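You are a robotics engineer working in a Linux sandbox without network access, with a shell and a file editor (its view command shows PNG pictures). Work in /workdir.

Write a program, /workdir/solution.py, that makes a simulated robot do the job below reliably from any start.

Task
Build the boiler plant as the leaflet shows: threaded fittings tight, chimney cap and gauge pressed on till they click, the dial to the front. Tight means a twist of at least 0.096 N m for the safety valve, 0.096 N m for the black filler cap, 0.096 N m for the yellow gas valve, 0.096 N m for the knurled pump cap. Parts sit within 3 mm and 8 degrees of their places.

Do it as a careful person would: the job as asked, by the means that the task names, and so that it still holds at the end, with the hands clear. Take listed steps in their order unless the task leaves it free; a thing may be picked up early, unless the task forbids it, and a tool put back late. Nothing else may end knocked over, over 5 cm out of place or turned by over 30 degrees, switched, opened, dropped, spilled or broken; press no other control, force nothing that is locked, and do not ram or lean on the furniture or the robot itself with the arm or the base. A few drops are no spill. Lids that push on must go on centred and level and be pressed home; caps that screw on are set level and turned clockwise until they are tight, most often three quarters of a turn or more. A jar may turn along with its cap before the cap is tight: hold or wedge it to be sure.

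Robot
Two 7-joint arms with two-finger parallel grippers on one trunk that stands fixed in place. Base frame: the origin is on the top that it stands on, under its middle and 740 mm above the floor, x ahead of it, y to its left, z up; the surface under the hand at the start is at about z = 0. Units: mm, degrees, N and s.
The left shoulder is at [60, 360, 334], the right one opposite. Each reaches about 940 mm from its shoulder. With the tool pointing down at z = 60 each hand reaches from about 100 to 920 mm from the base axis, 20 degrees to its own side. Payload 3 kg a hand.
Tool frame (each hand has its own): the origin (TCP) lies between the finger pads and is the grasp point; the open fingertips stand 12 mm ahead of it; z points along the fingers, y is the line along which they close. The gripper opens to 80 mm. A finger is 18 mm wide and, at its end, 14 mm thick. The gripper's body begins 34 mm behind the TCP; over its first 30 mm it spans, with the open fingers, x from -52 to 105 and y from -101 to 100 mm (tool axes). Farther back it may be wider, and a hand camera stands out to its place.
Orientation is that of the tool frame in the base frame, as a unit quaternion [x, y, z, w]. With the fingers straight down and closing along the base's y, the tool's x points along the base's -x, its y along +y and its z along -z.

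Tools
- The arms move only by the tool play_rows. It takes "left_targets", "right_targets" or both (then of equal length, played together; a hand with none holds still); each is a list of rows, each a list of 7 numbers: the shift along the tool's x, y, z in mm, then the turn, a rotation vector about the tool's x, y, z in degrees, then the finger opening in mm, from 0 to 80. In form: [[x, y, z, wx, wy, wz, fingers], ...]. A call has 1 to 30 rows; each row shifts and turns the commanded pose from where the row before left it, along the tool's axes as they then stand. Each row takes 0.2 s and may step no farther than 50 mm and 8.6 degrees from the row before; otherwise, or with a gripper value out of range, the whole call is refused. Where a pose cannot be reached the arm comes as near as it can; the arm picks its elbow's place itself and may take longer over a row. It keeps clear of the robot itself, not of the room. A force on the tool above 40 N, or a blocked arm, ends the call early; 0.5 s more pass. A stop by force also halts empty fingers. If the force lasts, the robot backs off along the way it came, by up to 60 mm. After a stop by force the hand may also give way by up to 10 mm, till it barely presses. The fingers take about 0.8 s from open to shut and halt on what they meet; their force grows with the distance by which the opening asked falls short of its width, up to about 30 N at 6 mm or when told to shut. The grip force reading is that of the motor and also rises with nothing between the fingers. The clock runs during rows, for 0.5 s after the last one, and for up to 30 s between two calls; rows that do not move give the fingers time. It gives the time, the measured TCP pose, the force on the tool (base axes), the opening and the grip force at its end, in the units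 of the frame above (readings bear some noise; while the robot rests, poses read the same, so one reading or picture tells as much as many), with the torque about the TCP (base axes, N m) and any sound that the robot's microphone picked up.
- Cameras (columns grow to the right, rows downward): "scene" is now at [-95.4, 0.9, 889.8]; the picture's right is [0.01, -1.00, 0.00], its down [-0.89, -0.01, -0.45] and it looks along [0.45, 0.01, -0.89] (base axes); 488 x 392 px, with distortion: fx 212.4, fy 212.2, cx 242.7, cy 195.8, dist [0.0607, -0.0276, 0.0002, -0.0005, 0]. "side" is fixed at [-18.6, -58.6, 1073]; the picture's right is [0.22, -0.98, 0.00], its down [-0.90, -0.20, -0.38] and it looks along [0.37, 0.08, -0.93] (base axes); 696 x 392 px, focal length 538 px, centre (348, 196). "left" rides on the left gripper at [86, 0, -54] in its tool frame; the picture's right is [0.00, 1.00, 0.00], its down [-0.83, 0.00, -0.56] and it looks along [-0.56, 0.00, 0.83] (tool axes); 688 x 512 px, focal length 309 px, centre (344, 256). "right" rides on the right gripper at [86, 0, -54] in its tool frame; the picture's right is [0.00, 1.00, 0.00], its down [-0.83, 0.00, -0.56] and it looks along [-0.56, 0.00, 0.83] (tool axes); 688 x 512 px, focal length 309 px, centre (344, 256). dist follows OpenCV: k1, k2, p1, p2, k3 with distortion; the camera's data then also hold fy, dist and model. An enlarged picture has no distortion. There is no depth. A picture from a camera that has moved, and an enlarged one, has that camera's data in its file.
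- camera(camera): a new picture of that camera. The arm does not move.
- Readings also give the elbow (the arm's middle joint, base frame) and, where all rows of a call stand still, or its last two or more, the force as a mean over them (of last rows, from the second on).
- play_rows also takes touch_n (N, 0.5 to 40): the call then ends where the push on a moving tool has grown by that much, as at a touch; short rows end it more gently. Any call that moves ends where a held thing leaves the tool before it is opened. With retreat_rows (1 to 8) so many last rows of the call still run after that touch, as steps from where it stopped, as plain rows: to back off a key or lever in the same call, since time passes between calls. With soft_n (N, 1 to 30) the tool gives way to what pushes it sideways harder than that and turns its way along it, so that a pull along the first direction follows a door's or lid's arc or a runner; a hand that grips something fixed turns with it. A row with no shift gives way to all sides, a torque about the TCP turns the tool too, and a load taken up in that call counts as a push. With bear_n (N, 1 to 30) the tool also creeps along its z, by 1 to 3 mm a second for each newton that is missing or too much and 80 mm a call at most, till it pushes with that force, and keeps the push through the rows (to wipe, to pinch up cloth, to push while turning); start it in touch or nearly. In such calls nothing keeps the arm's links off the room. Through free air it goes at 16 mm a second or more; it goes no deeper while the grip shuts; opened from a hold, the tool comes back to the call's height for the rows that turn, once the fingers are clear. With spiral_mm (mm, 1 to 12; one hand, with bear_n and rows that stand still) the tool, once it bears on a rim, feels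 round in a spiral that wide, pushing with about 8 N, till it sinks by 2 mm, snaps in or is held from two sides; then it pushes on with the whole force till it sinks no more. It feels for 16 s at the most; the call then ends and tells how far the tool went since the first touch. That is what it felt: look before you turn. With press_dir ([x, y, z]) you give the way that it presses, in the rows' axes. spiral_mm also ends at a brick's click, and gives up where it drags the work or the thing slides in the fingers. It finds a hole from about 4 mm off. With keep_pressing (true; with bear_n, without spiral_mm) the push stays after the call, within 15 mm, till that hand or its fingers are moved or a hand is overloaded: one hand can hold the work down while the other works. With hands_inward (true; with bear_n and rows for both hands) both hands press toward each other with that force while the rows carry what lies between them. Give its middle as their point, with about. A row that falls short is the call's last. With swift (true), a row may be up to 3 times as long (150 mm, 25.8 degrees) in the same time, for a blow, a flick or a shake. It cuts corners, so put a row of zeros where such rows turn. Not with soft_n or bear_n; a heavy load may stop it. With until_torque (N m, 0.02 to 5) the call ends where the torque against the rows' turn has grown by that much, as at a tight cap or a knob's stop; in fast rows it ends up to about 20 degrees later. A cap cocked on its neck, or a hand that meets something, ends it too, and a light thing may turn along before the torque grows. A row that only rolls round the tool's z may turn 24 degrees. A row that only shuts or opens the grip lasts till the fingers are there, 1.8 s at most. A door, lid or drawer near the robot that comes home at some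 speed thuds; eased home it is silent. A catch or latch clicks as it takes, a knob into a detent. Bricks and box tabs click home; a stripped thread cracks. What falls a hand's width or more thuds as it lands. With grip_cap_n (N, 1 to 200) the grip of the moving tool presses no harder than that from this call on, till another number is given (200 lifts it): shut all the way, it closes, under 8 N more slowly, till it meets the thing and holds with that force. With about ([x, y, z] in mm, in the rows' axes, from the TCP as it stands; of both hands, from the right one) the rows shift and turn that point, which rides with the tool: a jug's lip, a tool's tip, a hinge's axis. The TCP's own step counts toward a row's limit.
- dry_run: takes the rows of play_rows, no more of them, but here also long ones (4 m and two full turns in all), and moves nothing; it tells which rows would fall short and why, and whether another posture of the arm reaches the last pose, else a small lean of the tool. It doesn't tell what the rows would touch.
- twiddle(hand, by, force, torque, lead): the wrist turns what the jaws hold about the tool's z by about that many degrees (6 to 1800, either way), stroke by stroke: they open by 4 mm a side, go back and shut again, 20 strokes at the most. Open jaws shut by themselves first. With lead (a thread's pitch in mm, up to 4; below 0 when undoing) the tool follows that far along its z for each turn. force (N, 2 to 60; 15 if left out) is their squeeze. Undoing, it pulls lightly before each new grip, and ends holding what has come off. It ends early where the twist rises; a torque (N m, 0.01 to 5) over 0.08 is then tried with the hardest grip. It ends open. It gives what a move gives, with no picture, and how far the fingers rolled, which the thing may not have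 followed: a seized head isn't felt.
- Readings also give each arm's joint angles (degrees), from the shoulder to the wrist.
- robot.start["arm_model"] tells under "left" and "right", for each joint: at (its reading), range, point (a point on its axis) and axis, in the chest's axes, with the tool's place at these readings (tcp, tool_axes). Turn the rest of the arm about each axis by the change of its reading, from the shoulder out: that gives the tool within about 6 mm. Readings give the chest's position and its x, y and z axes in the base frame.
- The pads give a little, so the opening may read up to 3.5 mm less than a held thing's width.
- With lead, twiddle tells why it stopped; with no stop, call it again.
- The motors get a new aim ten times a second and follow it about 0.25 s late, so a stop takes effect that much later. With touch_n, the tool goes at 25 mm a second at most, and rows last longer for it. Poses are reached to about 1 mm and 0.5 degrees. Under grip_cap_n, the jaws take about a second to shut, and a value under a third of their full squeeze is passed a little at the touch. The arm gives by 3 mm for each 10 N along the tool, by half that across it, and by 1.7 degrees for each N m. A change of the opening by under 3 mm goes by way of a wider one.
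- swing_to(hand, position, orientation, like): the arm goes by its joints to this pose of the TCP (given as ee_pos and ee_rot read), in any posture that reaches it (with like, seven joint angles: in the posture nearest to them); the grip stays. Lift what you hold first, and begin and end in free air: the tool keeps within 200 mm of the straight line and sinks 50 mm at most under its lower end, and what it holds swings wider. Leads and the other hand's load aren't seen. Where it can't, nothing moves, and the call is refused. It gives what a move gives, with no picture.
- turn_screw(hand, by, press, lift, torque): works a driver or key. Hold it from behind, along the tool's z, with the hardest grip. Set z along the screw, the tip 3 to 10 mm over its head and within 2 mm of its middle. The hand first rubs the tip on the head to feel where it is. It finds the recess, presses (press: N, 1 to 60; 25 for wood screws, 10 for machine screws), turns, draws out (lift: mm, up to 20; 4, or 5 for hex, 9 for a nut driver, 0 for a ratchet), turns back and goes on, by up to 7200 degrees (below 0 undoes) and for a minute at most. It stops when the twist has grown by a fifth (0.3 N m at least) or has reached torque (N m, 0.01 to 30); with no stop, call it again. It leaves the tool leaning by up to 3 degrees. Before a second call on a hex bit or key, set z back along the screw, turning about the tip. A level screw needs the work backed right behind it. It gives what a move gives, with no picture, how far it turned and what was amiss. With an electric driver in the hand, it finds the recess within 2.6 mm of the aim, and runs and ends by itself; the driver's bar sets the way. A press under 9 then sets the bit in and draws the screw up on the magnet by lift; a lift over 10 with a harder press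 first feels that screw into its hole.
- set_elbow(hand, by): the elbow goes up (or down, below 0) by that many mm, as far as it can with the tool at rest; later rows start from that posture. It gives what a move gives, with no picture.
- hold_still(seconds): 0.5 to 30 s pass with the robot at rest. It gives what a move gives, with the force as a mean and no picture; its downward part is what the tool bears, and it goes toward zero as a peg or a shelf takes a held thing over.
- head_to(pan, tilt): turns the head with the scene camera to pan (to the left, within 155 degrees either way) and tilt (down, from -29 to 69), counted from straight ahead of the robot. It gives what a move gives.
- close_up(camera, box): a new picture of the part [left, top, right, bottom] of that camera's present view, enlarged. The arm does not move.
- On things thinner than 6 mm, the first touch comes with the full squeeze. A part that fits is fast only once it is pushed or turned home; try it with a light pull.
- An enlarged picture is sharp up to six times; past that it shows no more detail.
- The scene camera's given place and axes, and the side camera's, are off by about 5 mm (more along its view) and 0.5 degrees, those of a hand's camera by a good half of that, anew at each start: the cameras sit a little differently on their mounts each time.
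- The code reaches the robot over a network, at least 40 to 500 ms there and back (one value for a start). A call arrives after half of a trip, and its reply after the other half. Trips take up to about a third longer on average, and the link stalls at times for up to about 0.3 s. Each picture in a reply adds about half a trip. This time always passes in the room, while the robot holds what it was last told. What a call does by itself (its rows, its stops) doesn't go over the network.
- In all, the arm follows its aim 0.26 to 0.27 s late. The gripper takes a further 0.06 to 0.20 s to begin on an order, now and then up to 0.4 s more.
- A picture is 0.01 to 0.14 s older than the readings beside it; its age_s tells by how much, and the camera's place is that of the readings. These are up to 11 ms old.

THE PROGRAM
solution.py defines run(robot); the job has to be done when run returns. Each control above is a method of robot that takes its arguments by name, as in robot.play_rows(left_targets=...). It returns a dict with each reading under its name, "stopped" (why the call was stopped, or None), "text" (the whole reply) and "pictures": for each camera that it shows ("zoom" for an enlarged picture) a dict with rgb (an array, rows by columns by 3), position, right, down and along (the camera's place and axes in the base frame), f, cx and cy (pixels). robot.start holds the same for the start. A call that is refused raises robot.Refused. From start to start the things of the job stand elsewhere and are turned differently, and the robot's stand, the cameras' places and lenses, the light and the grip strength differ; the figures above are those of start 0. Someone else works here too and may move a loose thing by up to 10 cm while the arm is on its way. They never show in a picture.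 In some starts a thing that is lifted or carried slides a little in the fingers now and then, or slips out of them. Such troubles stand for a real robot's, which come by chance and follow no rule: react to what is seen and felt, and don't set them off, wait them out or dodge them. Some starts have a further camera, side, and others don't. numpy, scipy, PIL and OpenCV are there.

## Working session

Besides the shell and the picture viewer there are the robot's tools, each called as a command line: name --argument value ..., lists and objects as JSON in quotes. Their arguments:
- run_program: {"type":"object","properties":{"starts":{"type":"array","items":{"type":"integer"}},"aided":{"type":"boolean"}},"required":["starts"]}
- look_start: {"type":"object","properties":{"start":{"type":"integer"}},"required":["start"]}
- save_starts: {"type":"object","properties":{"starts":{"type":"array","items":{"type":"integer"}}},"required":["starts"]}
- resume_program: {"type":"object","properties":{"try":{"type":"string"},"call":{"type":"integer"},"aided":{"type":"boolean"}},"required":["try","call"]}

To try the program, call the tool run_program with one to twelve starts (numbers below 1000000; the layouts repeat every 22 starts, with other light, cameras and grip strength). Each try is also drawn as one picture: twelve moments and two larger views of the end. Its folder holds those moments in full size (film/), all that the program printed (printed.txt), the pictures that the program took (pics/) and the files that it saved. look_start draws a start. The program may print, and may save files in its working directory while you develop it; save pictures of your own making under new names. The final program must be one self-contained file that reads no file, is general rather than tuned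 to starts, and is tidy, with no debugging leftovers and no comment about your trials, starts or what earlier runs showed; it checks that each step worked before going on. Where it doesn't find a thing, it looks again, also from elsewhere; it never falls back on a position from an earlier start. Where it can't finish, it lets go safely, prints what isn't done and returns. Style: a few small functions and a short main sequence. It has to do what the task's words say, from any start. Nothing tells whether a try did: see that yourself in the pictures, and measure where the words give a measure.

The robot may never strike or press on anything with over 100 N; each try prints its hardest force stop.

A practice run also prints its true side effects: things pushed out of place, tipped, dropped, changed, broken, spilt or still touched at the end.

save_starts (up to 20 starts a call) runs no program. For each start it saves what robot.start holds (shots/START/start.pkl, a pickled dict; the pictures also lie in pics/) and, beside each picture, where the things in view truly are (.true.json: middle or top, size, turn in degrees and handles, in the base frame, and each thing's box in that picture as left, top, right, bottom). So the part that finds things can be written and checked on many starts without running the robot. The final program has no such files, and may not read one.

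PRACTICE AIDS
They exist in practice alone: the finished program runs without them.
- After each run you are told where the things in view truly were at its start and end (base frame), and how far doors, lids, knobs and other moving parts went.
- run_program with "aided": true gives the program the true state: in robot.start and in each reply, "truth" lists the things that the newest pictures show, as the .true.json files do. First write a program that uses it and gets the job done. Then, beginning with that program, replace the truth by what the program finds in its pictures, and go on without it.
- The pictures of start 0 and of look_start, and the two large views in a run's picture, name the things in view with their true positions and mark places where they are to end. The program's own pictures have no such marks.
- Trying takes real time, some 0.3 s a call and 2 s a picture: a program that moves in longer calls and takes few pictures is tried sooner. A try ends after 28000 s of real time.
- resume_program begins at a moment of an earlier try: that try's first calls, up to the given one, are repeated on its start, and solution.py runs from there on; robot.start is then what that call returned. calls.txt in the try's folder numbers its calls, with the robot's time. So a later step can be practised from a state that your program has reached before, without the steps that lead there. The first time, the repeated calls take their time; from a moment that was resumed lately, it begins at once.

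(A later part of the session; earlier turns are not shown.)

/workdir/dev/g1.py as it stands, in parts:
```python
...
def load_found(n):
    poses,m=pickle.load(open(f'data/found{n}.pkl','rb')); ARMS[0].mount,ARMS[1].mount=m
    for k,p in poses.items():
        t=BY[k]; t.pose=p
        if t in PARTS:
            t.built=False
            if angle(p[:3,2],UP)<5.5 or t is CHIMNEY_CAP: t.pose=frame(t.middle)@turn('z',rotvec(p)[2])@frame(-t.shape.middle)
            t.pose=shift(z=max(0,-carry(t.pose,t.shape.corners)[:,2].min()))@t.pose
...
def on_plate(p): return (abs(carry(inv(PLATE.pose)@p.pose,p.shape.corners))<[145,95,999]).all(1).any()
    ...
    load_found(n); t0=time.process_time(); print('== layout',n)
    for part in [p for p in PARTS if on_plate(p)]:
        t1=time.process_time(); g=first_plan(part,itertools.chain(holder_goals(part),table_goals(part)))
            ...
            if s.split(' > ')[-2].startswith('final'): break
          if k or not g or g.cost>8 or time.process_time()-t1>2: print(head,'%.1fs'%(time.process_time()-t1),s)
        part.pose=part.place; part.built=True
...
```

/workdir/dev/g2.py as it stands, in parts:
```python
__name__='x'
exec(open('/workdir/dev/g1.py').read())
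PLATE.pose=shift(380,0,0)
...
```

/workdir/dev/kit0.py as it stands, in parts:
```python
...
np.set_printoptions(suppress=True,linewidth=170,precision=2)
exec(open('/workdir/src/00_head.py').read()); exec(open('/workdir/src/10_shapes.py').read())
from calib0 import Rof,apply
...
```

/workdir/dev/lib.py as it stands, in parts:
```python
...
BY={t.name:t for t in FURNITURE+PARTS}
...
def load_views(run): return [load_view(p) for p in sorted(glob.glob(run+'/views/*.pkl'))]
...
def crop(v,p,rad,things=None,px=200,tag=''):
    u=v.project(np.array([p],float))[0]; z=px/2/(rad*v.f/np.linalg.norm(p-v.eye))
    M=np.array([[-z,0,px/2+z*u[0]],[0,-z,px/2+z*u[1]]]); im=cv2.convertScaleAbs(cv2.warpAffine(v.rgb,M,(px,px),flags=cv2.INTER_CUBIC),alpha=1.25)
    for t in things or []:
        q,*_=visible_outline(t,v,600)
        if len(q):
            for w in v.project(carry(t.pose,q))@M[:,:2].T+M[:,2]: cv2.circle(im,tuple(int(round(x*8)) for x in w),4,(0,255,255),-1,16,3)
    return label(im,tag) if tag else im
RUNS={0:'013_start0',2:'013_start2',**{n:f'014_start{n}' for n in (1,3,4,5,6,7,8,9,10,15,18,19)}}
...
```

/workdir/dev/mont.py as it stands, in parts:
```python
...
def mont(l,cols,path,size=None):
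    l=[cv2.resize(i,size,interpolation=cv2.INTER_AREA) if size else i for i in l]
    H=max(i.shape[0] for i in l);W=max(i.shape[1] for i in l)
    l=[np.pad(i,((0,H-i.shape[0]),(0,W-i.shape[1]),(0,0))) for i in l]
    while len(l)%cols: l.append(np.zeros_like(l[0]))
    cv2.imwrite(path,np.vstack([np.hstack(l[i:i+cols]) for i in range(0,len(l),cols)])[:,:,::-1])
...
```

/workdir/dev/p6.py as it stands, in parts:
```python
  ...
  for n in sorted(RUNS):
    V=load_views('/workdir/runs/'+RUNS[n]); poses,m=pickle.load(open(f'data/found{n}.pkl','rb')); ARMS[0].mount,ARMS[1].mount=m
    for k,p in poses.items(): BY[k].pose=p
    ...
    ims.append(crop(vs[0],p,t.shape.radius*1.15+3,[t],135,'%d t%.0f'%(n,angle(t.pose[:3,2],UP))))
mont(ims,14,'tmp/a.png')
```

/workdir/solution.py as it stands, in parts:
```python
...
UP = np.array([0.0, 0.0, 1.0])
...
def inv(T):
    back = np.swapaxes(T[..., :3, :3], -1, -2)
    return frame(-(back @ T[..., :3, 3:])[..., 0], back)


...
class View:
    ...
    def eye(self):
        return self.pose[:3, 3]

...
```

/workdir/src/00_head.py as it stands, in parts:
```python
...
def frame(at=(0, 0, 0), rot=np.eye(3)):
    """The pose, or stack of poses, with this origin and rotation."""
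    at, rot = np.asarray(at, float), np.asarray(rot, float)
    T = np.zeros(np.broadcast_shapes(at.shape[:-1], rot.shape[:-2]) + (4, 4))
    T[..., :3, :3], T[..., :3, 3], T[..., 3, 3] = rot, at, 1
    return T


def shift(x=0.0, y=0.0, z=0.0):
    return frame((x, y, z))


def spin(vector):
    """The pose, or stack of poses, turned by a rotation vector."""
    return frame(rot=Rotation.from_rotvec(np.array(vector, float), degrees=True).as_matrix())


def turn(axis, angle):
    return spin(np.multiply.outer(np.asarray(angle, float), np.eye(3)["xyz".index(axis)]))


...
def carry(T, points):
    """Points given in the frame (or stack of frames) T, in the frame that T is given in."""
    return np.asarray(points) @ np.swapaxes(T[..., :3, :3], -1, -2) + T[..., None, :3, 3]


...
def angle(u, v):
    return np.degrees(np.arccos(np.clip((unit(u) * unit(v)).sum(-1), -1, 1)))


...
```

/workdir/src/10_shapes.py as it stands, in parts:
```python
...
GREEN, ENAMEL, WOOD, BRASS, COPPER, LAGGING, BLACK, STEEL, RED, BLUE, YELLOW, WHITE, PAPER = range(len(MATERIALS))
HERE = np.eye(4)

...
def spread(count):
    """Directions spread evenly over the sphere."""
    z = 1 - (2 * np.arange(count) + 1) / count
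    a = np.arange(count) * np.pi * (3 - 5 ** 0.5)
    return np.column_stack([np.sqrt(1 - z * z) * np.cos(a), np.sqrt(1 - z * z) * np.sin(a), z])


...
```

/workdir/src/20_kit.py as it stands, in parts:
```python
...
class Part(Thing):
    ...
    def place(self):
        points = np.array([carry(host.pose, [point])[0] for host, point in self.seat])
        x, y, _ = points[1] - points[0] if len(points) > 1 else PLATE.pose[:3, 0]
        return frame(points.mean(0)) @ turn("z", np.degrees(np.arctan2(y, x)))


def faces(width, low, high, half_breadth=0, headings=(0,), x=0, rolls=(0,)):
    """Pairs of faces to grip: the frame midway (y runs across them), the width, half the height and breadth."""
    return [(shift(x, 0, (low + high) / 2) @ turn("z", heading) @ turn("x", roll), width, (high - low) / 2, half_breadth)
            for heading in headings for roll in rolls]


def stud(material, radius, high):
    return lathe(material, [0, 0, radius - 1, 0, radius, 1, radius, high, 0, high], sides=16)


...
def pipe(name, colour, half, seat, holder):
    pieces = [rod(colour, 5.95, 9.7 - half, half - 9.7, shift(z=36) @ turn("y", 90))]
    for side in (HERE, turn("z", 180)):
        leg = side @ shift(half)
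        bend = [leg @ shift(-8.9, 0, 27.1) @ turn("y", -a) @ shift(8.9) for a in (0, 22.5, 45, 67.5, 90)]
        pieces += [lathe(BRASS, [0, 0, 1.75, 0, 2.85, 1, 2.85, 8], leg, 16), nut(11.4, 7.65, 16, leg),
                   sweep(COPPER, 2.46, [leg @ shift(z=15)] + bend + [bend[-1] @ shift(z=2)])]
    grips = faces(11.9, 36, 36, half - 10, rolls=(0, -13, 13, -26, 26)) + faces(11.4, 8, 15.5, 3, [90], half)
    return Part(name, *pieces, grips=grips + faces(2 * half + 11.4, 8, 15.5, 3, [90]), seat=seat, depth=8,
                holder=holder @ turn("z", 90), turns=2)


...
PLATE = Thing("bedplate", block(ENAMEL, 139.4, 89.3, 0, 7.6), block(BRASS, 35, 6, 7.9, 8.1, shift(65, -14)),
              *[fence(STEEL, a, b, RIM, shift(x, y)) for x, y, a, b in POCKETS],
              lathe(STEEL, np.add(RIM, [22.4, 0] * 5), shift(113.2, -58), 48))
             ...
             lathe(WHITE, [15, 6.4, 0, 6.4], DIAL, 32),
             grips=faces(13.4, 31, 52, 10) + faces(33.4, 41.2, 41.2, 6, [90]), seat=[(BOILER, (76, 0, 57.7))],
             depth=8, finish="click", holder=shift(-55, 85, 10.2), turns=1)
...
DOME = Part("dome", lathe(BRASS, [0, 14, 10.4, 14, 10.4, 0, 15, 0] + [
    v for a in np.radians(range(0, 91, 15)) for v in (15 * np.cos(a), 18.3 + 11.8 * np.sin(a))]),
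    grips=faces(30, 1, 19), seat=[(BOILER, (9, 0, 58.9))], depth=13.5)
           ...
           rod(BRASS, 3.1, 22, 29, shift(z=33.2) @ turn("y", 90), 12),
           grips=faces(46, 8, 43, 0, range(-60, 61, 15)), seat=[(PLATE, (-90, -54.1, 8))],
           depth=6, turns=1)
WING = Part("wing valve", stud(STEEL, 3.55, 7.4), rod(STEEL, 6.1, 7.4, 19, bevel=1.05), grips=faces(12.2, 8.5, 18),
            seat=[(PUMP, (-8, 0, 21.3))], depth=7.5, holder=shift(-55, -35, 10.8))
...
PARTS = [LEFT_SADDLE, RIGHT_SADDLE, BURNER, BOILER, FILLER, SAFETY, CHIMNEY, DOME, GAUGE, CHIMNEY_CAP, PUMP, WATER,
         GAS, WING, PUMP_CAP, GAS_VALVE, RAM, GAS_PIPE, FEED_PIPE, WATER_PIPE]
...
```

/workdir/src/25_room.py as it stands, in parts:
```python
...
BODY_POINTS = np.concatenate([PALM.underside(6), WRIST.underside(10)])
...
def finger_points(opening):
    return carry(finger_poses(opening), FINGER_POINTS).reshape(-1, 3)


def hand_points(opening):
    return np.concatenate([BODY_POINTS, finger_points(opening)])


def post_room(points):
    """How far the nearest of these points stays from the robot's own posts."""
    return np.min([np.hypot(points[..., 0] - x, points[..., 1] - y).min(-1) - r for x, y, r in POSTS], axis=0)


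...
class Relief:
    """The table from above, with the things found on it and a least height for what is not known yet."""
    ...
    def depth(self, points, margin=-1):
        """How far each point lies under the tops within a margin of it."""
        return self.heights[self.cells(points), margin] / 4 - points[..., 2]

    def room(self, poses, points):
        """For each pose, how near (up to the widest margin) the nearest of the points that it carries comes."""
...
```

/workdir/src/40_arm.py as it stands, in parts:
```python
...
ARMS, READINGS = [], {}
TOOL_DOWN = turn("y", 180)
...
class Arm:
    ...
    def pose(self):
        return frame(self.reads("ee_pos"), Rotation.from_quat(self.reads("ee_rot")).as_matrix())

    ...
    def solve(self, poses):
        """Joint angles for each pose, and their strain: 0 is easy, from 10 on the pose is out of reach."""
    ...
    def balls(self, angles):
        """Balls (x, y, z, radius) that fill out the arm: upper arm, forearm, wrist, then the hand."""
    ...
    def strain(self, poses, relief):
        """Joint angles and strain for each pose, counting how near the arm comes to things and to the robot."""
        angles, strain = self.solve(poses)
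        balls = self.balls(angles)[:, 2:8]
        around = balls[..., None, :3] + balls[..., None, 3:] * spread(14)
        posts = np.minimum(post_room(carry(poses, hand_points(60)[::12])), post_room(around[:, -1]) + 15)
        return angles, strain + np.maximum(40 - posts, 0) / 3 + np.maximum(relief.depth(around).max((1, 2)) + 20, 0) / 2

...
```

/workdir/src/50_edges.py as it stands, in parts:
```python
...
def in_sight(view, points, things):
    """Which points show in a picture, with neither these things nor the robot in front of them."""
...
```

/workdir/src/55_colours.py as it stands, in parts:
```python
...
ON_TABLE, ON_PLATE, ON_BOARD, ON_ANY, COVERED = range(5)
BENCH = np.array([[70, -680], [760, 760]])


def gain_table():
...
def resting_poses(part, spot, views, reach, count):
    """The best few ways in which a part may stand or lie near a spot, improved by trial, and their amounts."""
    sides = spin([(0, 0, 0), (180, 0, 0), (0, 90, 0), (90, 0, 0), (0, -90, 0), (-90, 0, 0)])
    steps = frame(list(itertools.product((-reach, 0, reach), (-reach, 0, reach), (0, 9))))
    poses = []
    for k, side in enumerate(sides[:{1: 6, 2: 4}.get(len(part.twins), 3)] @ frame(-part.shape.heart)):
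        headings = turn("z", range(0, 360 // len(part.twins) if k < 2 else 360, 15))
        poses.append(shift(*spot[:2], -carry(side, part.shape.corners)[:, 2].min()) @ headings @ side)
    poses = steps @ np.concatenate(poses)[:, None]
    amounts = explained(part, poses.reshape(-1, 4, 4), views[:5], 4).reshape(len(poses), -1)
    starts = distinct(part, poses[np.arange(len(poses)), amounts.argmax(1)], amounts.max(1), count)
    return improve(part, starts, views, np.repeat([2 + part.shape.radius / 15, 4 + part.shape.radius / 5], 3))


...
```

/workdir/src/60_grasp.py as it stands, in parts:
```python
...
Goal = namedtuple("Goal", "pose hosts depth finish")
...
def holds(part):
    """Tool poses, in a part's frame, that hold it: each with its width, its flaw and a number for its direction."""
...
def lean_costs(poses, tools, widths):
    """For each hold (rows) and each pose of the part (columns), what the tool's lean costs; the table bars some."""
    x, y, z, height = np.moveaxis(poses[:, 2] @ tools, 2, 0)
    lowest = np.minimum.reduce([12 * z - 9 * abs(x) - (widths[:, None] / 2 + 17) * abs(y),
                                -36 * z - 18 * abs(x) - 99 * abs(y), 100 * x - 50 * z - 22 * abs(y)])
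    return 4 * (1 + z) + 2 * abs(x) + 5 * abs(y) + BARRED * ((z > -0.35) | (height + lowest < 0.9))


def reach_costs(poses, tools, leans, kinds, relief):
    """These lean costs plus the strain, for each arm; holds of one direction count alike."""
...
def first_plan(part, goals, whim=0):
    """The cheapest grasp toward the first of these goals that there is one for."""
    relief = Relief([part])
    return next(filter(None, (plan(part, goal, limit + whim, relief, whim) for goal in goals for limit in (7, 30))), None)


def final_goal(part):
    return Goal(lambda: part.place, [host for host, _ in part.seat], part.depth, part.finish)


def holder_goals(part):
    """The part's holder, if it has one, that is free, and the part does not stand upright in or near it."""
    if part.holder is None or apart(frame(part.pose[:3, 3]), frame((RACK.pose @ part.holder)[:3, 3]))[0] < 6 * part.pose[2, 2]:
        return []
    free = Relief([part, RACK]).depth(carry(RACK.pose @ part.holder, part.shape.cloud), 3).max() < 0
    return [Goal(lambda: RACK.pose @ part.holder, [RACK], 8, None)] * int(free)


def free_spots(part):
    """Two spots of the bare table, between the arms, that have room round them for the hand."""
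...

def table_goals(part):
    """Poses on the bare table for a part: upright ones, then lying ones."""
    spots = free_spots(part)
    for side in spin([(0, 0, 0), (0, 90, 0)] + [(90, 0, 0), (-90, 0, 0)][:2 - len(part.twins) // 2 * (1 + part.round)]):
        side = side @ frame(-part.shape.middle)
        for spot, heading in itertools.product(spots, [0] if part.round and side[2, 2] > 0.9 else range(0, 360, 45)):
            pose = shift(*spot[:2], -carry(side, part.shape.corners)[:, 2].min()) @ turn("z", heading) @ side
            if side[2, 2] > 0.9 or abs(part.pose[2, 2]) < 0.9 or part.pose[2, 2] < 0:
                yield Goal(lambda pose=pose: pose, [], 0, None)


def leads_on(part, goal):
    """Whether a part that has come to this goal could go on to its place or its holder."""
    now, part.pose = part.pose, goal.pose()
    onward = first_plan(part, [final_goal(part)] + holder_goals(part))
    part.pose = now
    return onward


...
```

```bash
cd /workdir; export OMP_NUM_THREADS=1 OPENBLAS_NUM_THREADS=1; cat > dev/g3.py <<'E'
__name__='x'
exec(open('/workdir/dev/g1.py').read())
n=int(sys.argv[1]); part=BY[sys.argv[2]]; load_found(n)
if len(sys.argv)>3:
  for p in PARTS[:PARTS.index(part)]: p.pose=p.place
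print(part.pose.round(2), carry(part.pose,part.shape.corners)[:,2].min())
w,f,kd,T=holds(part); print(len(w),'holds',len(set(kd)))
twins = turn("z", np.degrees(np.arctan2(part.pose[2, 1], part.pose[2, 0])) * part.round) @ part.twins
P=part.pose@twins; L=lean_costs(P,T,w); R=Relief([part]); rc=reach_costs(P,T,L,kd,R)
for kind in sorted(set(kd[L.min(1)<100])):
    ks=np.nonzero((kd==kind)&(L.min(1)<100))[0]
    fr=np.array([R.room(P@T[k],finger_points(w[k]+7)) for k in ks]); br=np.array([R.room(P@T[k],BODY_POINTS) for k in ks])
    m=np.where(L[ks]<100,np.minimum(fr,br*.6+.2),-9); i,j=np.unravel_index(m.argmax(),m.shape)
    print(kind,'w',w[ks[0]],'n',len(ks),'lean %.0f'%angle((P[j]@T[ks[i]])[:3,2],-UP),'own %.0f'%angle(T[ks[i]][:3,2],-UP),'flaw %.1f'%f[ks[i]],'fing %.1f body %.1f'%(fr[i,j],br[i,j]),'reach',rc[:,ks[i],j].round(1))
V=load_views('/workdir/runs/'+RUNS[n]); p=part.middle
vs=sorted([v for v in V if in_sight(v,p[None],[]).all()],key=lambda v:np.linalg.norm(v.eye-p))
mont([crop(v,p,110,[part],400) for v in vs[:4]],4,'tmp/a.png')
E
python3 dev/g3.py 1 gauge 1 | head -60
```

```text
[[   0.91   -0.38   -0.15  309.2 ]
 [  -0.06    0.23   -0.97 -294.51]
 [   0.41    0.89    0.19   14.81]
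 [   0.      0.      0.      1.  ]] 9.05959947663538
8324 holds 288
225 w 33.4 n 3 lean 57 own 25 flaw 8.1 fing -1.3 body -2.8 reach [207.6  10.3]
227 w 33.4 n 8 lean 52 own 30 flaw 9.6 fing -0.4 body 1.4 reach [206.8  12.7]
229 w 33.4 n 18 lean 48 own 35 flaw 9.5 fing -0.5 body 2.1 reach [208.5 214.5]
230 w 33.4 n 15 lean 44 own 40 flaw 10.4 fing -0.6 body -11.1 reach [213.1 221. ]
231 w 33.4 n 22 lean 44 own 40 flaw 10.4 fing -0.6 body 4.9 reach [213.2 215.4]
232 w 33.4 n 21 lean 40 own 45 flaw 5.9 fing -1.6 body -3.1 reach [241.9 221.1]
233 w 33.4 n 21 lean 40 own 45 flaw 5.9 fing -1.6 body 6.6 reach [242.5 215.9]
234 w 33.4 n 29 lean 36 own 50 flaw 10.5 fing -0.2 body 5.0 reach [219.8 221.9]
235 w 33.4 n 29 lean 36 own 50 flaw 10.5 fing -0.2 body 8.1 reach [221.6 217.9]
236 w 33.4 n 34 lean 33 own 55 flaw 9.5 fing -0.1 body 10.4 reach [  8.4 222.2]
237 w 33.4 n 34 lean 33 own 55 flaw 9.5 fing -0.1 body 10.4 reach [ 11.2 219.2]
238 w 33.4 n 7 lean 30 own 60 flaw 8.3 fing -3.1 body 9.4 reach [  8.  221.4]
239 w 33.4 n 7 lean 30 own 60 flaw 8.3 fing -3.1 body 9.4 reach [ 11.  224.5]
240 w 33.4 n 11 lean 27 own 65 flaw 7.8 fing -2.2 body 11.9 reach [  7.8 221.4]
241 w 33.4 n 11 lean 27 own 65 flaw 7.8 fing -2.2 body 11.9 reach [111.2 224.8]
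242 w 33.4 n 13 lean 25 own 70 flaw 7.3 fing -1.4 body 14.2 reach [  7.4 218.9]
243 w 33.4 n 13 lean 25 own 70 flaw 7.3 fing -1.4 body 14.2 reach [110.9 222.6]
244 w 33.4 n 16 lean 24 own 75 flaw 7.0 fing -0.5 body 16.1 reach [  6.6 218.1]
245 w 33.4 n 16 lean 24 own 75 flaw 7.0 fing -0.5 body 16.1 reach [111.1 222.6]
246 w 33.4 n 15 lean 24 own 80 flaw 9.6 fing -0.1 body 16.7 reach [  5.8 217.4]
247 w 33.4 n 15 lean 24 own 80 flaw 9.6 fing -0.1 body 16.7 reach [110.7 222.3]
248 w 33.4 n 16 lean 25 own 85 flaw 8.3 fing -0.4 body 14.5 reach [  5.1 218.5]
249 w 33.4 n 16 lean 25 own 85 flaw 8.3 fing -0.4 body 14.5 reach [  9.8 230.9]
250 w 33.4 n 5 lean 27 own 90 flaw 6.9 fing -2.4 body 11.2 reach [ 3.2 10.5]
251 w 33.4 n 5 lean 27 own 90 flaw 6.9 fing -2.4 body 11.2 reach [  6.7 228.4]
252 w 33.4 n 10 lean 29 own 95 flaw 6.9 fing -3.4 body 8.0 reach [3.2 9.9]
253 w 33.4 n 10 lean 29 own 95 flaw 6.9 fing -3.4 body 8.0 reach [  3.2 216.4]
254 w 33.4 n 9 lean 32 own 100 flaw 6.9 fing -4.4 body 5.7 reach [3.4 9.8]
255 w 33.4 n 9 lean 32 own 100 flaw 6.9 fing -4.4 body 5.7 reach [  3.4 216.1]
256 w 33.4 n 7 lean 36 own 105 flaw 7.0 fing -4.6 body 4.2 reach [3.7 9.7]
257 w 33.4 n 7 lean 36 own 105 flaw 7.0 fing -4.6 body 4.2 reach [3.7 9.7]
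258 w 33.4 n 6 lean 39 own 110 flaw 7.3 fing -5.4 body 0.9 reach [4.9 9.2]
259 w 33.4 n 6 lean 39 own 110 flaw 7.3 fing -5.4 body 0.9 reach [4.  9.2]
260 w 33.4 n 5 lean 43 own 115 flaw 7.8 fing -6.2 body -2.5 reach [9.3 8.7]
261 w 33.4 n 5 lean 43 own 115 flaw 7.8 fing -6.2 body -2.5 reach [5.8 8.7]
262 w 33.4 n 4 lean 47 own 120 flaw 8.3 fing -7.0 body -6.2 reach [116.8   7.9]
264 w 33.4 n 16 lean 51 own 125 flaw 9.5 fing -0.5 body -2.8 reach [221.1   7.4]
266 w 33.4 n 5 lean 56 own 130 flaw 10.5 fing -0.6 body -6.6 reach [227.9   7.1]
```

View /workdir/tmp/a.png

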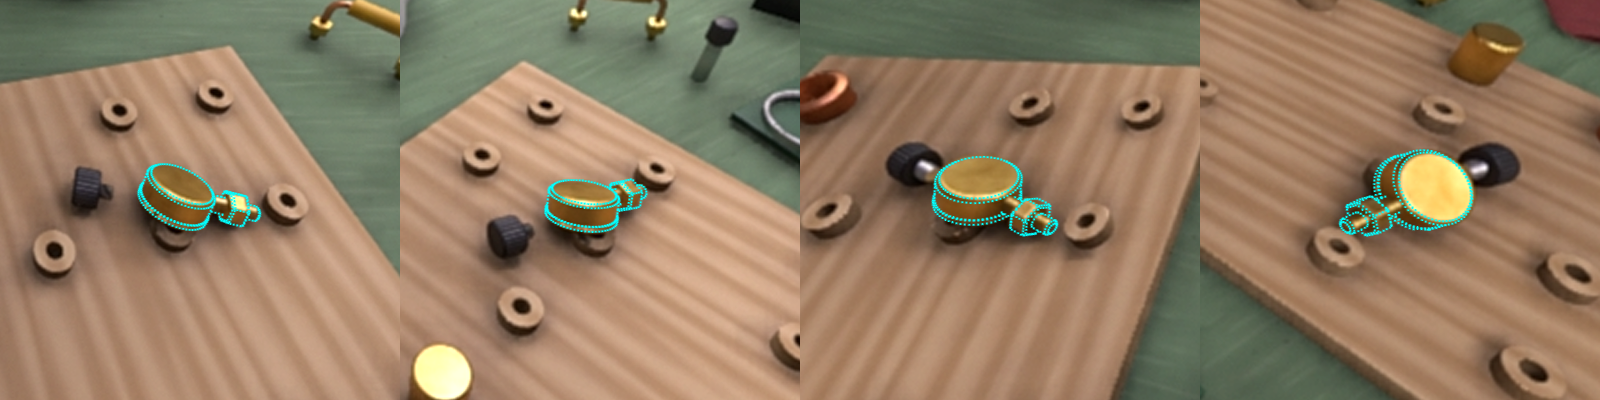

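```bash
cd /workdir; export OMP_NUM_THREADS=1 OPENBLAS_NUM_THREADS=1; python3 - <<'E'
p='src/20_kit.py'; s=open(p).read()
a=s.index('def faces'); b=s.index('def stud')
s=s[:a]+'''def faces(width, low, high, half_breadth=0, turned=HERE, x=0):
    """Pairs of faces to grip: the frame midway (y runs across them), the width, half the height and breadth."""
    return [(shift(x, 0, (low + high) / 2) @ T, width, (high - low) / 2, half_breadth) for T in turned.reshape(-1, 4, 4)]


'''+s[b:]
s=s.replace("faces(33.4, 41.2, 41.2, 6, [90])",'faces(33.4, 41.2, 41.2, 6, turn("y", range(-50, 51, 25)) @ QUARTER)')
s=s.replace("[90]","QUARTER").replace('holder @ turn("z", 90)','holder @ QUARTER')
s=s.replace("rolls=(0, -13, 13, -26, 26)",'turn("x", range(-26, 27, 13))').replace("range(-60, 61, 15)",'turn("z", range(-60, 61, 15))')
open(p,'w').write(s)
p='src/10_shapes.py'; s=open(p).read()
s=s.replace("HERE = np.eye(4)",'HERE, QUARTER = np.eye(4), turn("z", 90)')
open(p,'w').write(s)
p='src/60_grasp.py'; s=open(p).read()
a=s.index('def table_goals'); b=s.index('def leads_on')
s=s[:a]+'''def table_goals(part):
    """Poses on the bare table for a part: upright ones, then lying ones unless it stands upright now."""
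    spots, lying = free_spots(part), SIDES[2:{1: 6, 2: 4}.get(len(part.twins), 3)]
    for side in [HERE, *sorted(lying, key=lambda T: -T[2, :3] @ part.pose[2, :3])][:1 if part.pose[2, 2] > 0.8 else 3]:
        for spot, heading in itertools.product(spots, [0] if part.round and side is HERE else range(0, 360, 45)):
            pose = turn("z", heading) @ side @ frame(-part.shape.middle)
            pose = shift(*spot[:2], -carry(pose, part.shape.corners)[:, 2].min()) @ pose
            yield Goal(lambda pose=pose: pose, [], 0, None)


'''+s[b:]
s+='''

def in_the_way(part):
    """Whether a loose part lies on the bedplate, or so near that the plant would shut it in."""
    x, y, _ = abs(carry(inv(PLATE.pose) @ part.pose, part.shape.corners)).T
    gap = np.maximum(x - 140, y - 90).min()
    if not 5 < gap < 110:
        return gap <= 5
    earlier = {each: each.pose for each in PARTS[:PARTS.index(part)]}
    for each in earlier:
        each.pose = each.pose if each.built else each.place
    way_out = first_plan(part, itertools.chain([final_goal(part)], holder_goals(part), table_goals(part)))
    for each, pose in earlier.items():
        each.pose = pose
    return not way_out or way_out.cost > 20
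'''
open(p,'w').write(s)
p='src/55_colours.py'; s=open(p).read()
s=s.replace('''    sides = spin([(0, 0, 0), (180, 0, 0), (0, 90, 0), (90, 0, 0), (0, -90, 0), (-90, 0, 0)])
''','').replace("enumerate(sides[","enumerate(SIDES[")
s=s.replace("BENCH = np.array([[70, -680], [760, 760]])\n","BENCH = np.array([[70, -680], [760, 760]])\nSIDES = spin([(0, 0, 0), (180, 0, 0), (0, 90, 0), (90, 0, 0), (0, -90, 0), (-90, 0, 0)])\n")
open(p,'w').write(s)
p='dev/g1.py'; s=open(p).read()
s=s.replace("[p for p in PARTS if on_plate(p)]","(p for p in PARTS if in_the_way(p))")
s=s.replace("g.cost>8 or time.process_time()-t1>2","g.cost>13 or time.process_time()-t1>3")
open(p,'w').write(s)
E
(python3 dev/g1.py 0 1 2 3 4 5 6 > tmp/o1.txt 2>&1 & python3 dev/g1.py 7 8 9 10 15 18 19 > tmp/o2.txt 2>&1; wait); cat tmp/o1.txt tmp/o2.txt
```

```text
== layout 0
  clear gas valve    t  0 0.2s holder 4.5 l w23/39 lean0/0
  clear yellow pipe  t 70 0.8s holder 28.7 r w11/27 lean31/40
  clear white pipe   t  0 1.2s holder 10.9 l w75/80 lean0/0
  wing valve   [ 177. -284.   10.] t  0 0.7s final 16.1 l w12/28 lean20/20 > 
  blue pipe    [ 486. -315.   21.] t 70 1.9s holder 15.6 r w55/71 lean40/30 > final 8.0 r w12/28 lean13/13 > 
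  total 40s
== layout 1
  clear dome         t 91 1.1s table 8.7 l w30/46 lean4/5
  clear wing valve   t  0 0.8s holder 8.0 l w12/28 lean5/5
  clear gas valve    t  0 0.4s table 7.3 r w23/39 lean25/25
  clear white pipe   t 67 0.2s holder 20.1 l w11/27 lean27/40
  filler cap   [ 298. -374.   19.] t 91 3.0s table 16.8 r w19/26 lean4/6 > final 14.1 r w19/35 lean40/50 > 
  gauge        [ 305. -323.   20.] t 79 0.2s final 18.0 r w33/49 lean35/56 > 
  total 12s
== layout 2
  clear gas valve    t  0 0.1s holder 6.0 l w23/39 lean10/10
  clear yellow pipe  t  0 0.1s holder 3.0 r w12/28 lean0/0
  clear white pipe   t  0 0.1s holder 3.7 l w12/28 lean0/0
  boiler       [469. 451.  47.] t  0 0.0s final 22.5 l w57/73 lean15/15 > 
  total 9s
== layout 3
  wing valve   [ 605. -410.    6.] t 88 1.9s NONE > 
  total 8s
== layout 4
  clear safety valve t  0 0.1s holder 3.4 l w14/30 lean0/0
  clear gas valve    t  0 0.1s holder 4.5 l w23/39 lean0/0
  dome         [ 173. -367.   15.] t  0 1.9s NONE > 
  pump         [163. 237.  27.] t 26 0.3s table 7.1 r w38/54 lean14/40 > final 3.5 r w38/54 lean0/0 > 
  total 8s
== layout 5
  clear safety valve t  0 0.4s holder 6.9 l w14/30 lean30/30
  clear yellow pipe  t  0 0.1s holder 3.0 l w12/28 lean0/0
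  left saddle  [184. 338.  10.] t 91 1.0s table 9.6 r w60/76 lean14/15 > final 14.1 r w60/76 lean50/40 > 
  pump         [586. 414.  25.] t  0 0.4s final 13.9 l w38/54 lean10/10 > 
  gas tank     [166. 474.  36.] t 15 0.4s final 18.3 l w46/62 lean54/60 > 
  total 11s
== layout 6
  clear yellow pipe  t 78 0.2s table 19.7 r w11/18 lean29/50
  clear white pipe   t 99 3.7s NONE
  clear blue pipe    t 82 6.2s table 10.8 l w55/71 lean4/5
  burner       [207. 320.  34.] t  0 0.1s final 15.2 r w34/50 lean30/30 > 
  filler cap   [ 266. -226.   19.] t 90 2.4s table 6.4 l w19/26 lean5/6 > final 13.4 l w19/35 lean25/65 > 
  blue pipe    [230. -20.   7.] t 90 9.8s NONE > 
  total 29s
== layout 7
  burner       [212. 489.  25.] t  0 0.3s final 15.2 l w34/50 lean40/40 > 
  safety valve [251.  21.   8.] t 93 1.9s table 6.3 r w14/30 lean3/1 > final 12.3 l w14/30 lean45/45 > 
  gas tank     [137. 243.  31.] t  0 1.2s final 14.7 r w46/62 lean5/5 > 
  yellow pipe  [ 612. -289.    7.] t 91 9.9s NONE > 
  total 24s
== layout 8
  clear wing valve   t  0 0.7s holder 7.9 l w12/28 lean5/5
  clear gas valve    t  0 0.1s holder 4.5 l w23/39 lean0/0
  white pipe   [ 519. -424.   17.] t 69 0.6s table 19.2 r w75/80 lean45/25 > final 6.7 r w12/28 lean14/14 > 
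  total 7s
== layout 9
  clear safety valve t  0 0.1s holder 3.4 l w14/30 lean0/0
  total 10s
== layout 10
  clear safety valve t  0 0.2s holder 3.4 l w14/30 lean0/0
  blue pipe    [ 193. -335.    7.] t 92 2.5s NONE > 
  total 10s
== layout 15
  clear wing valve   t179 0.1s NONE
  clear yellow pipe  t114 0.3s table 11.3 l w64/80 lean21/45
  clear white pipe   t  0 0.4s holder 6.2 l w12/28 lean13/13
  clear blue pipe    t  0 0.1s table 3.0 l w12/28 lean0/0
  yellow pipe  [250. 480.   7.] t 90 8.5s NONE > 
  total 15s
== layout 18
  clear safety valve t  0 0.1s holder 5.1 l w14/30 lean15/15
  clear white pipe   t108 0.3s table 11.9 l w11/27 lean8/10
  white pipe   [ 290. -420.    7.] t 90 8.5s NONE > 
  total 17s
== layout 19
  clear white pipe   t  0 0.1s holder 4.9 l w12/28 lean5/5
  pump         [145. 235.  25.] t  0 0.5s table 12.0 l w38/54 lean50/50 > final 6.6 l w38/54 lean20/20 > 
  total 10s
```

```bash
cd /workdir; export OMP_NUM_THREADS=1 OPENBLAS_NUM_THREADS=1; python3 - <<'E'
p='src/20_kit.py'; s=open(p).read()
s=s.replace("faces(2 * half + 11.4, 8, 15.5, 3, QUARTER)","faces(2 * half + 4.9, 17, 28, 0, QUARTER)")
open(p,'w').write(s)
E
python3 dev/g3.py 3 "wing valve" 1 | cut -c1-100| awk 'NR<7 || NR%2==0'; cp tmp/a.png tmp/b.png;  python3 dev/g3.py 4 "dome" 1 | cut -c1-100 | awk 'NR<7 || NR%3==0'; python3 -c "
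import cv2,numpy as np; cv2.imwrite('tmp/a.png',np.vstack([cv2.imread('tmp/b.png'),cv2.imread('tmp/a.png')]))"
```

```text
[[   0.03    0.76   -0.65  611.38]
 [  -0.08   -0.65   -0.76 -402.87]
 [  -1.      0.08    0.04    5.76]
 [   0.      0.      0.      1.  ]] 0.0
1832 holds 72
14 w 12.2 n 1 lean 17 own 105 flaw 7.3 fing 1.1 body 20.0 reach [203.9 206.7]
16 w 12.2 n 5 lean 7 own 95 flaw 8.9 fing 3.4 body 20.0 reach [200.5 206.1]
18 w 12.2 n 10 lean 3 own 85 flaw 8.9 fing 4.5 body 13.8 reach [200.1 205.9]
20 w 12.2 n 3 lean 13 own 75 flaw 7.3 fing 2.2 body 2.6 reach [200.5   0.7]
25 w 12.2 n 3 lean 138 own 50 flaw 6.5 fing -41.7 body -190.1 reach [108.3 108.3]
27 w 12.2 n 4 lean 128 own 40 flaw 6.2 fing -41.6 body -154.4 reach [108. 108.]
29 w 12.2 n 3 lean 118 own 30 flaw 8.1 fing -37.6 body -165.8 reach [107.6 107.6]
31 w 12.2 n 3 lean 108 own 20 flaw 6.9 fing -31.5 body -154.1 reach [107.1 107.1]
50 w 12.2 n 3 lean 13 own 75 flaw 7.3 fing 2.2 body 10.1 reach [202.6   0.6]
52 w 12.2 n 10 lean 3 own 85 flaw 8.9 fing 4.5 body 16.6 reach [200.9   0.1]
54 w 12.2 n 5 lean 7 own 95 flaw 8.9 fing 3.4 body 20.0 reach [200.8   0.3]
56 w 12.2 n 1 lean 17 own 105 flaw 7.3 fing 1.1 body 20.0 reach [203.9   0.8]
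62 w 12.2 n 4 lean 47 own 135 flaw 6.5 fing 2.5 body 5.9 reach [288.7 166. ]
64 w 12.2 n 3 lean 57 own 145 flaw 6.6 fing 2.5 body -6.0 reach [307.6 194.1]
66 w 12.2 n 3 lean 68 own 155 flaw 7.5 fing -4.2 body -231.2 reach [105.6 105.6]
[[   1.      0.01    0.    173.01]
 [  -0.01    1.      0.   -367.1 ]
 [   0.      0.      1.      0.  ]
 [   0.      0.      0.      1.  ]] 0.0
2332 holds 72
27 w 30 n 1 lean 40 own 40 flaw 6.0 fing 13.0 body 0.7 reach [145.6 257.1]
30 w 30 n 25 lean 25 own 25 flaw 4.5 fing 11.5 body 20.0 reach [139.8 250.9]
33 w 30 n 31 lean 10 own 10 flaw 7.3 fing 13.8 body 20.0 reach [137.1 248.6]
36 w 30 n 32 lean 5 own 5 flaw 7.5 fing 13.0 body 20.0 reach [129.1 240.7]
39 w 30 n 32 lean 20 own 20 flaw 8.7 fing 12.4 body 20.0 reach [124.2 229.9]
42 w 30 n 30 lean 35 own 35 flaw 4.9 fing 13.0 body 20.0 reach [140.6 258.1]
45 w 30 n 24 lean 50 own 50 flaw 6.1 fing 13.0 body 13.4 reach [140.7 257.8]
48 w 30 n 11 lean 65 own 65 flaw 7.2 fing 3.5 body -4.3 reach [268.3 135.7]
```

View /workdir/tmp/a.png

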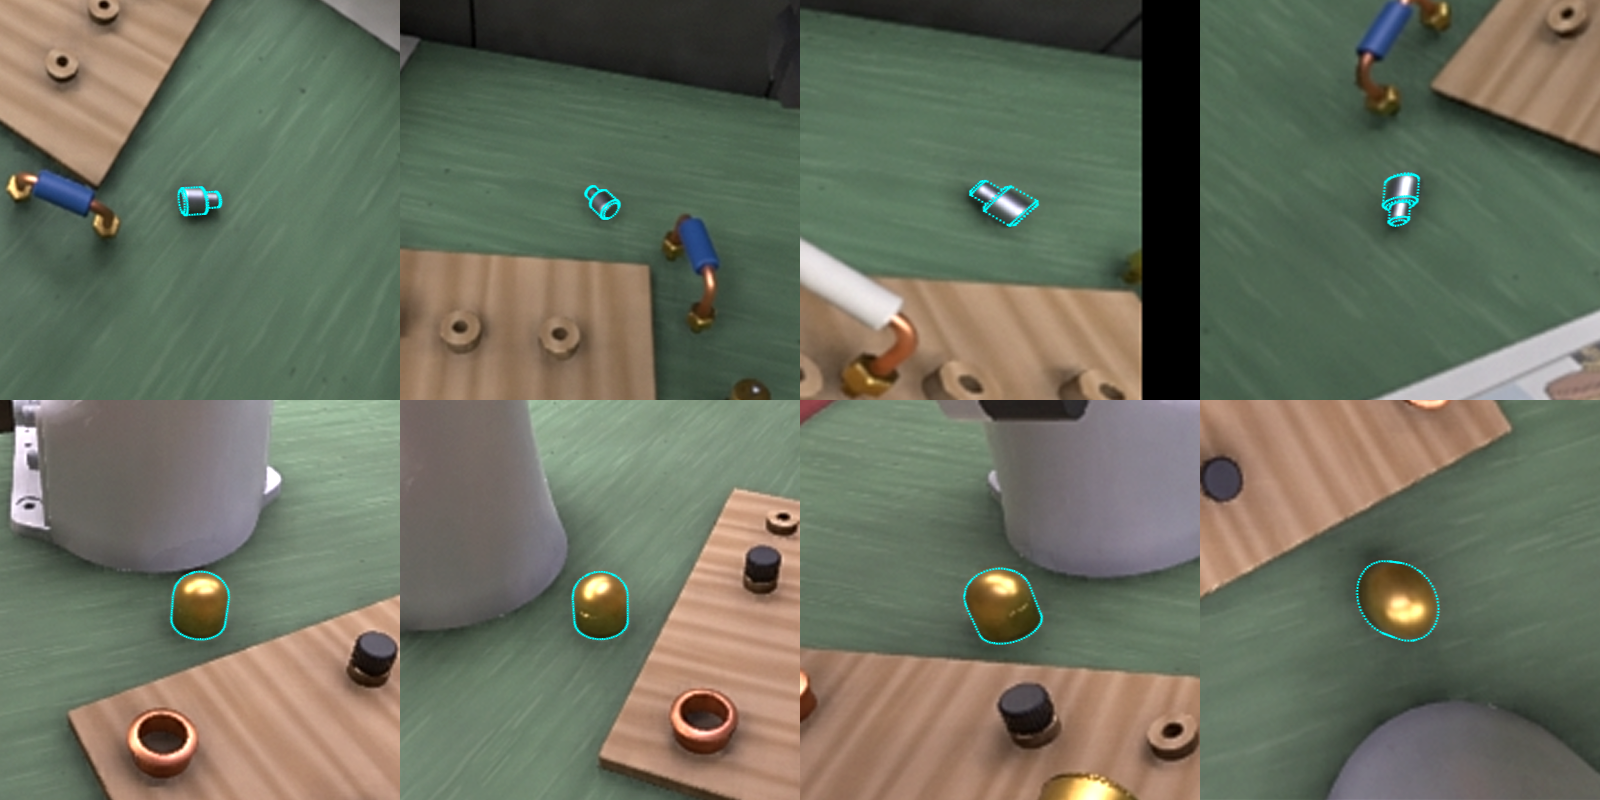

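```bash
cd /workdir; export OMP_NUM_THREADS=1 OPENBLAS_NUM_THREADS=1; cat > dev/g4.py <<'E'
__name__='x'
exec(open('/workdir/dev/g1.py').read())
load_found(4); R=Relief([DOME]); arm=ARMS[0]
print(arm.low,arm.high)
for tilt in (0,15,30,45):
  for sg in (1,-1):
    T=DOME.pose@turn('z',np.arange(0,360,15))@shift(z=20)@turn('y',sg*tilt)@TOOL_DOWN
    a,s0=arm.solve(T); _,s=arm.strain(T,R); k=s.argmin(); b=arm.balls(a)[:,2:8]
    around = b[..., None, :3] + b[..., None, 3:] * spread(14)
    print(sg*tilt,k*15,a[k].round(),'%.1f %.1f'%(s0[k],s[k]),post_room(carry(T,hand_points(60)))[k].round(),post_room(around[:,-1])[k].round(),R.depth(around).max((1,2))[k].round())
load_found(3)
for p in PARTS[:PARTS.index(WING)]: p.pose=p.place
part=WING; part.pose=[g.pose() for g in table_goals(part)][2]; print(part.pose.round(2))
w,f,kd,T=holds(part); R=Relief([part])
twins = turn("z", np.degrees(np.arctan2(part.pose[2, 1], part.pose[2, 0])) * part.round) @ part.twins
P=part.pose@twins; L=lean_costs(P,T,w); E=part.place@turn('z',np.arange(0,360,5)); L2=lean_costs(E,T,w)
for k in np.nonzero((L.min(1)<100)&(L2.min(1)<100))[0]:
    j=L[k].argmin(); fr=R.room(E@T[k],finger_points(w[k]+5)); br=R.room(E@T[k],BODY_POINTS); m=np.minimum(fr,br*.6+.2); i=m.argmax()
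    print(kd[k],'own %.0f'%angle(T[k][:3,2],-UP),T[k][:3,3].round(1),'flaw %.1f'%f[k],'pick lean %.0f'%angle((P[j]@T[k])[:3,2],-UP),R.room((P[j]@T[k])[None],finger_points(20)).round(1),R.room((P[j]@T[k])[None],BODY_POINTS).round(1),'put',i*5,fr[i].round(1),br[i].round(1),(m>.9).sum(),[a.strain((E@T[k])[i:i+1],R)[1].round(1) for a in ARMS])
E
python3 dev/g4.py | cut -c1-170
```

```text
[-164.  -99. -164.    6. -164.  -33. -209.] [164.  99. 164. 174. 164. 179. 119.]
0 135 [  81.   58.    0.   75.   -0.   47. -145.] 0.0 18.6 -16.0 -21.0 -152.0
0 135 [  81.   58.    0.   75.   -0.   47. -145.] 0.0 18.6 -16.0 -21.0 -152.0
15 315 [78. 69.  2. 53.  7. 71. 31.] 0.0 22.0 -26.0 19.0 -137.0
-15 150 [  77.   66.    3.   59.    9.   66. -137.] 0.0 14.3 -11.0 26.0 -137.0
30 45 [67. 55. 14. 88. 34. 27. 89.] 0.2 18.9 -16.0 60.0 -109.0
-30 195 [  69.   61.   10.   73.   28.   51. -111.] 0.1 9.1 4.0 76.0 -122.0
45 0 [66. 74. 10. 49. 33. 77. 56.] 0.2 13.9 -3.0 122.0 -56.0
-45 180 [  66.   74.   10.   49.   33.   77. -124.] 0.2 5.1 21.0 122.0 -56.0
[[  0.     0.     1.   280.5 ]
 [  0.     1.     0.   440.  ]
 [ -1.     0.     0.     6.08]
 [  0.     0.     0.     1.  ]]
25 own 50 [-10.3   0.   17.8] flaw 6.5 pick lean 40 [1.4] [13.7] put 25 -7.0 -11.0 0 [array([105.9]), array([106.1])]
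25 own 50 [-11.3   0.   16.6] flaw 9.3 pick lean 40 [2.4] [14.7] put 75 -6.7 1.3 0 [array([107.4]), array([106.8])]
26 own 45 [-9.9  0.  18.7] flaw 6.4 pick lean 45 [1.1] [7.5] put 25 -4.7 -5.0 0 [array([105.8]), array([106.1])]
26 own 45 [-11.    0.   17.6] flaw 9.3 pick lean 45 [2.2] [8.6] put 25 -5.8 -5.1 0 [array([105.8]), array([106.1])]
26 own 45 [-9.9  0.  16.5] flaw 5.2 pick lean 45 [1.1] [7.5] put 25 -6.9 -7.2 0 [array([105.8]), array([106.1])]
26 own 45 [-11.    0.   15.4] flaw 6.5 pick lean 45 [2.2] [8.6] put 25 -8.0 -7.3 0 [array([105.8]), array([106.1])]
27 own 40 [-10.6   0.   18.5] flaw 9.1 pick lean 50 [2.] [2.4] put 25 -3.4 -3.4 0 [array([105.8]), array([106.1])]
27 own 40 [-9.6  0.  17.3] flaw 5.2 pick lean 50 [1.] [1.4] put 25 -4.6 -6.8 0 [array([105.8]), array([106.1])]
27 own 40 [-10.8   0.   16.3] flaw 6.5 pick lean 50 [2.2] [2.6] put 25 -5.6 -5.6 0 [array([105.8]), array([106.1])]
28 own 35 [-10.1   0.   19.4] flaw 8.8 pick lean 55 [1.9] [-3.8] put 30 -1.3 2.0 0 [array([105.8]), array([106.1])]
28 own 35 [-9.2  0.  18.1] flaw 5.2 pick lean 55 [1.] [-4.7] put 30 -2.6 1.2 0 [array([105.8]), array([106.1])]
28 own 35 [-10.4   0.   17.2] flaw 6.6 pick lean 55 [2.3] [-3.4] put 25 -3.2 -6.1 0 [array([105.8]), array([106.])]
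29 own 30 [-9.5  0.  20.3] flaw 8.1 pick lean 60 [1.8] [-9.8] put 30 0.0 1.3 0 [array([5.7]), array([106.])]
29 own 30 [-8.7  0.  18.9] flaw 5.2 pick lean 60 [1.] [-10.6] put 30 0.0 1.0 0 [array([5.7]), array([106.])]
29 own 30 [-10.1   0.   18.1] flaw 6.7 pick lean 60 [2.3] [-9.3] put 30 -1.2 0.6 0 [array([5.8]), array([106.])]
30 own 25 [-8.8  0.  21.1] flaw 7.5 pick lean 65 [1.7] [-15.8] put 30 1.0 0.8 0 [array([1.4]), array([106.])]
30 own 25 [-8.2  0.  19.7] flaw 5.0 pick lean 65 [1.] [-16.5] put 35 1.0 3.0 1 [array([1.4]), array([106.])]
30 own 25 [-9.6  0.  19. ] flaw 6.5 pick lean 65 [2.4] [-15.] put 30 1.0 -0.0 0 [array([1.5]), array([106.])]
```

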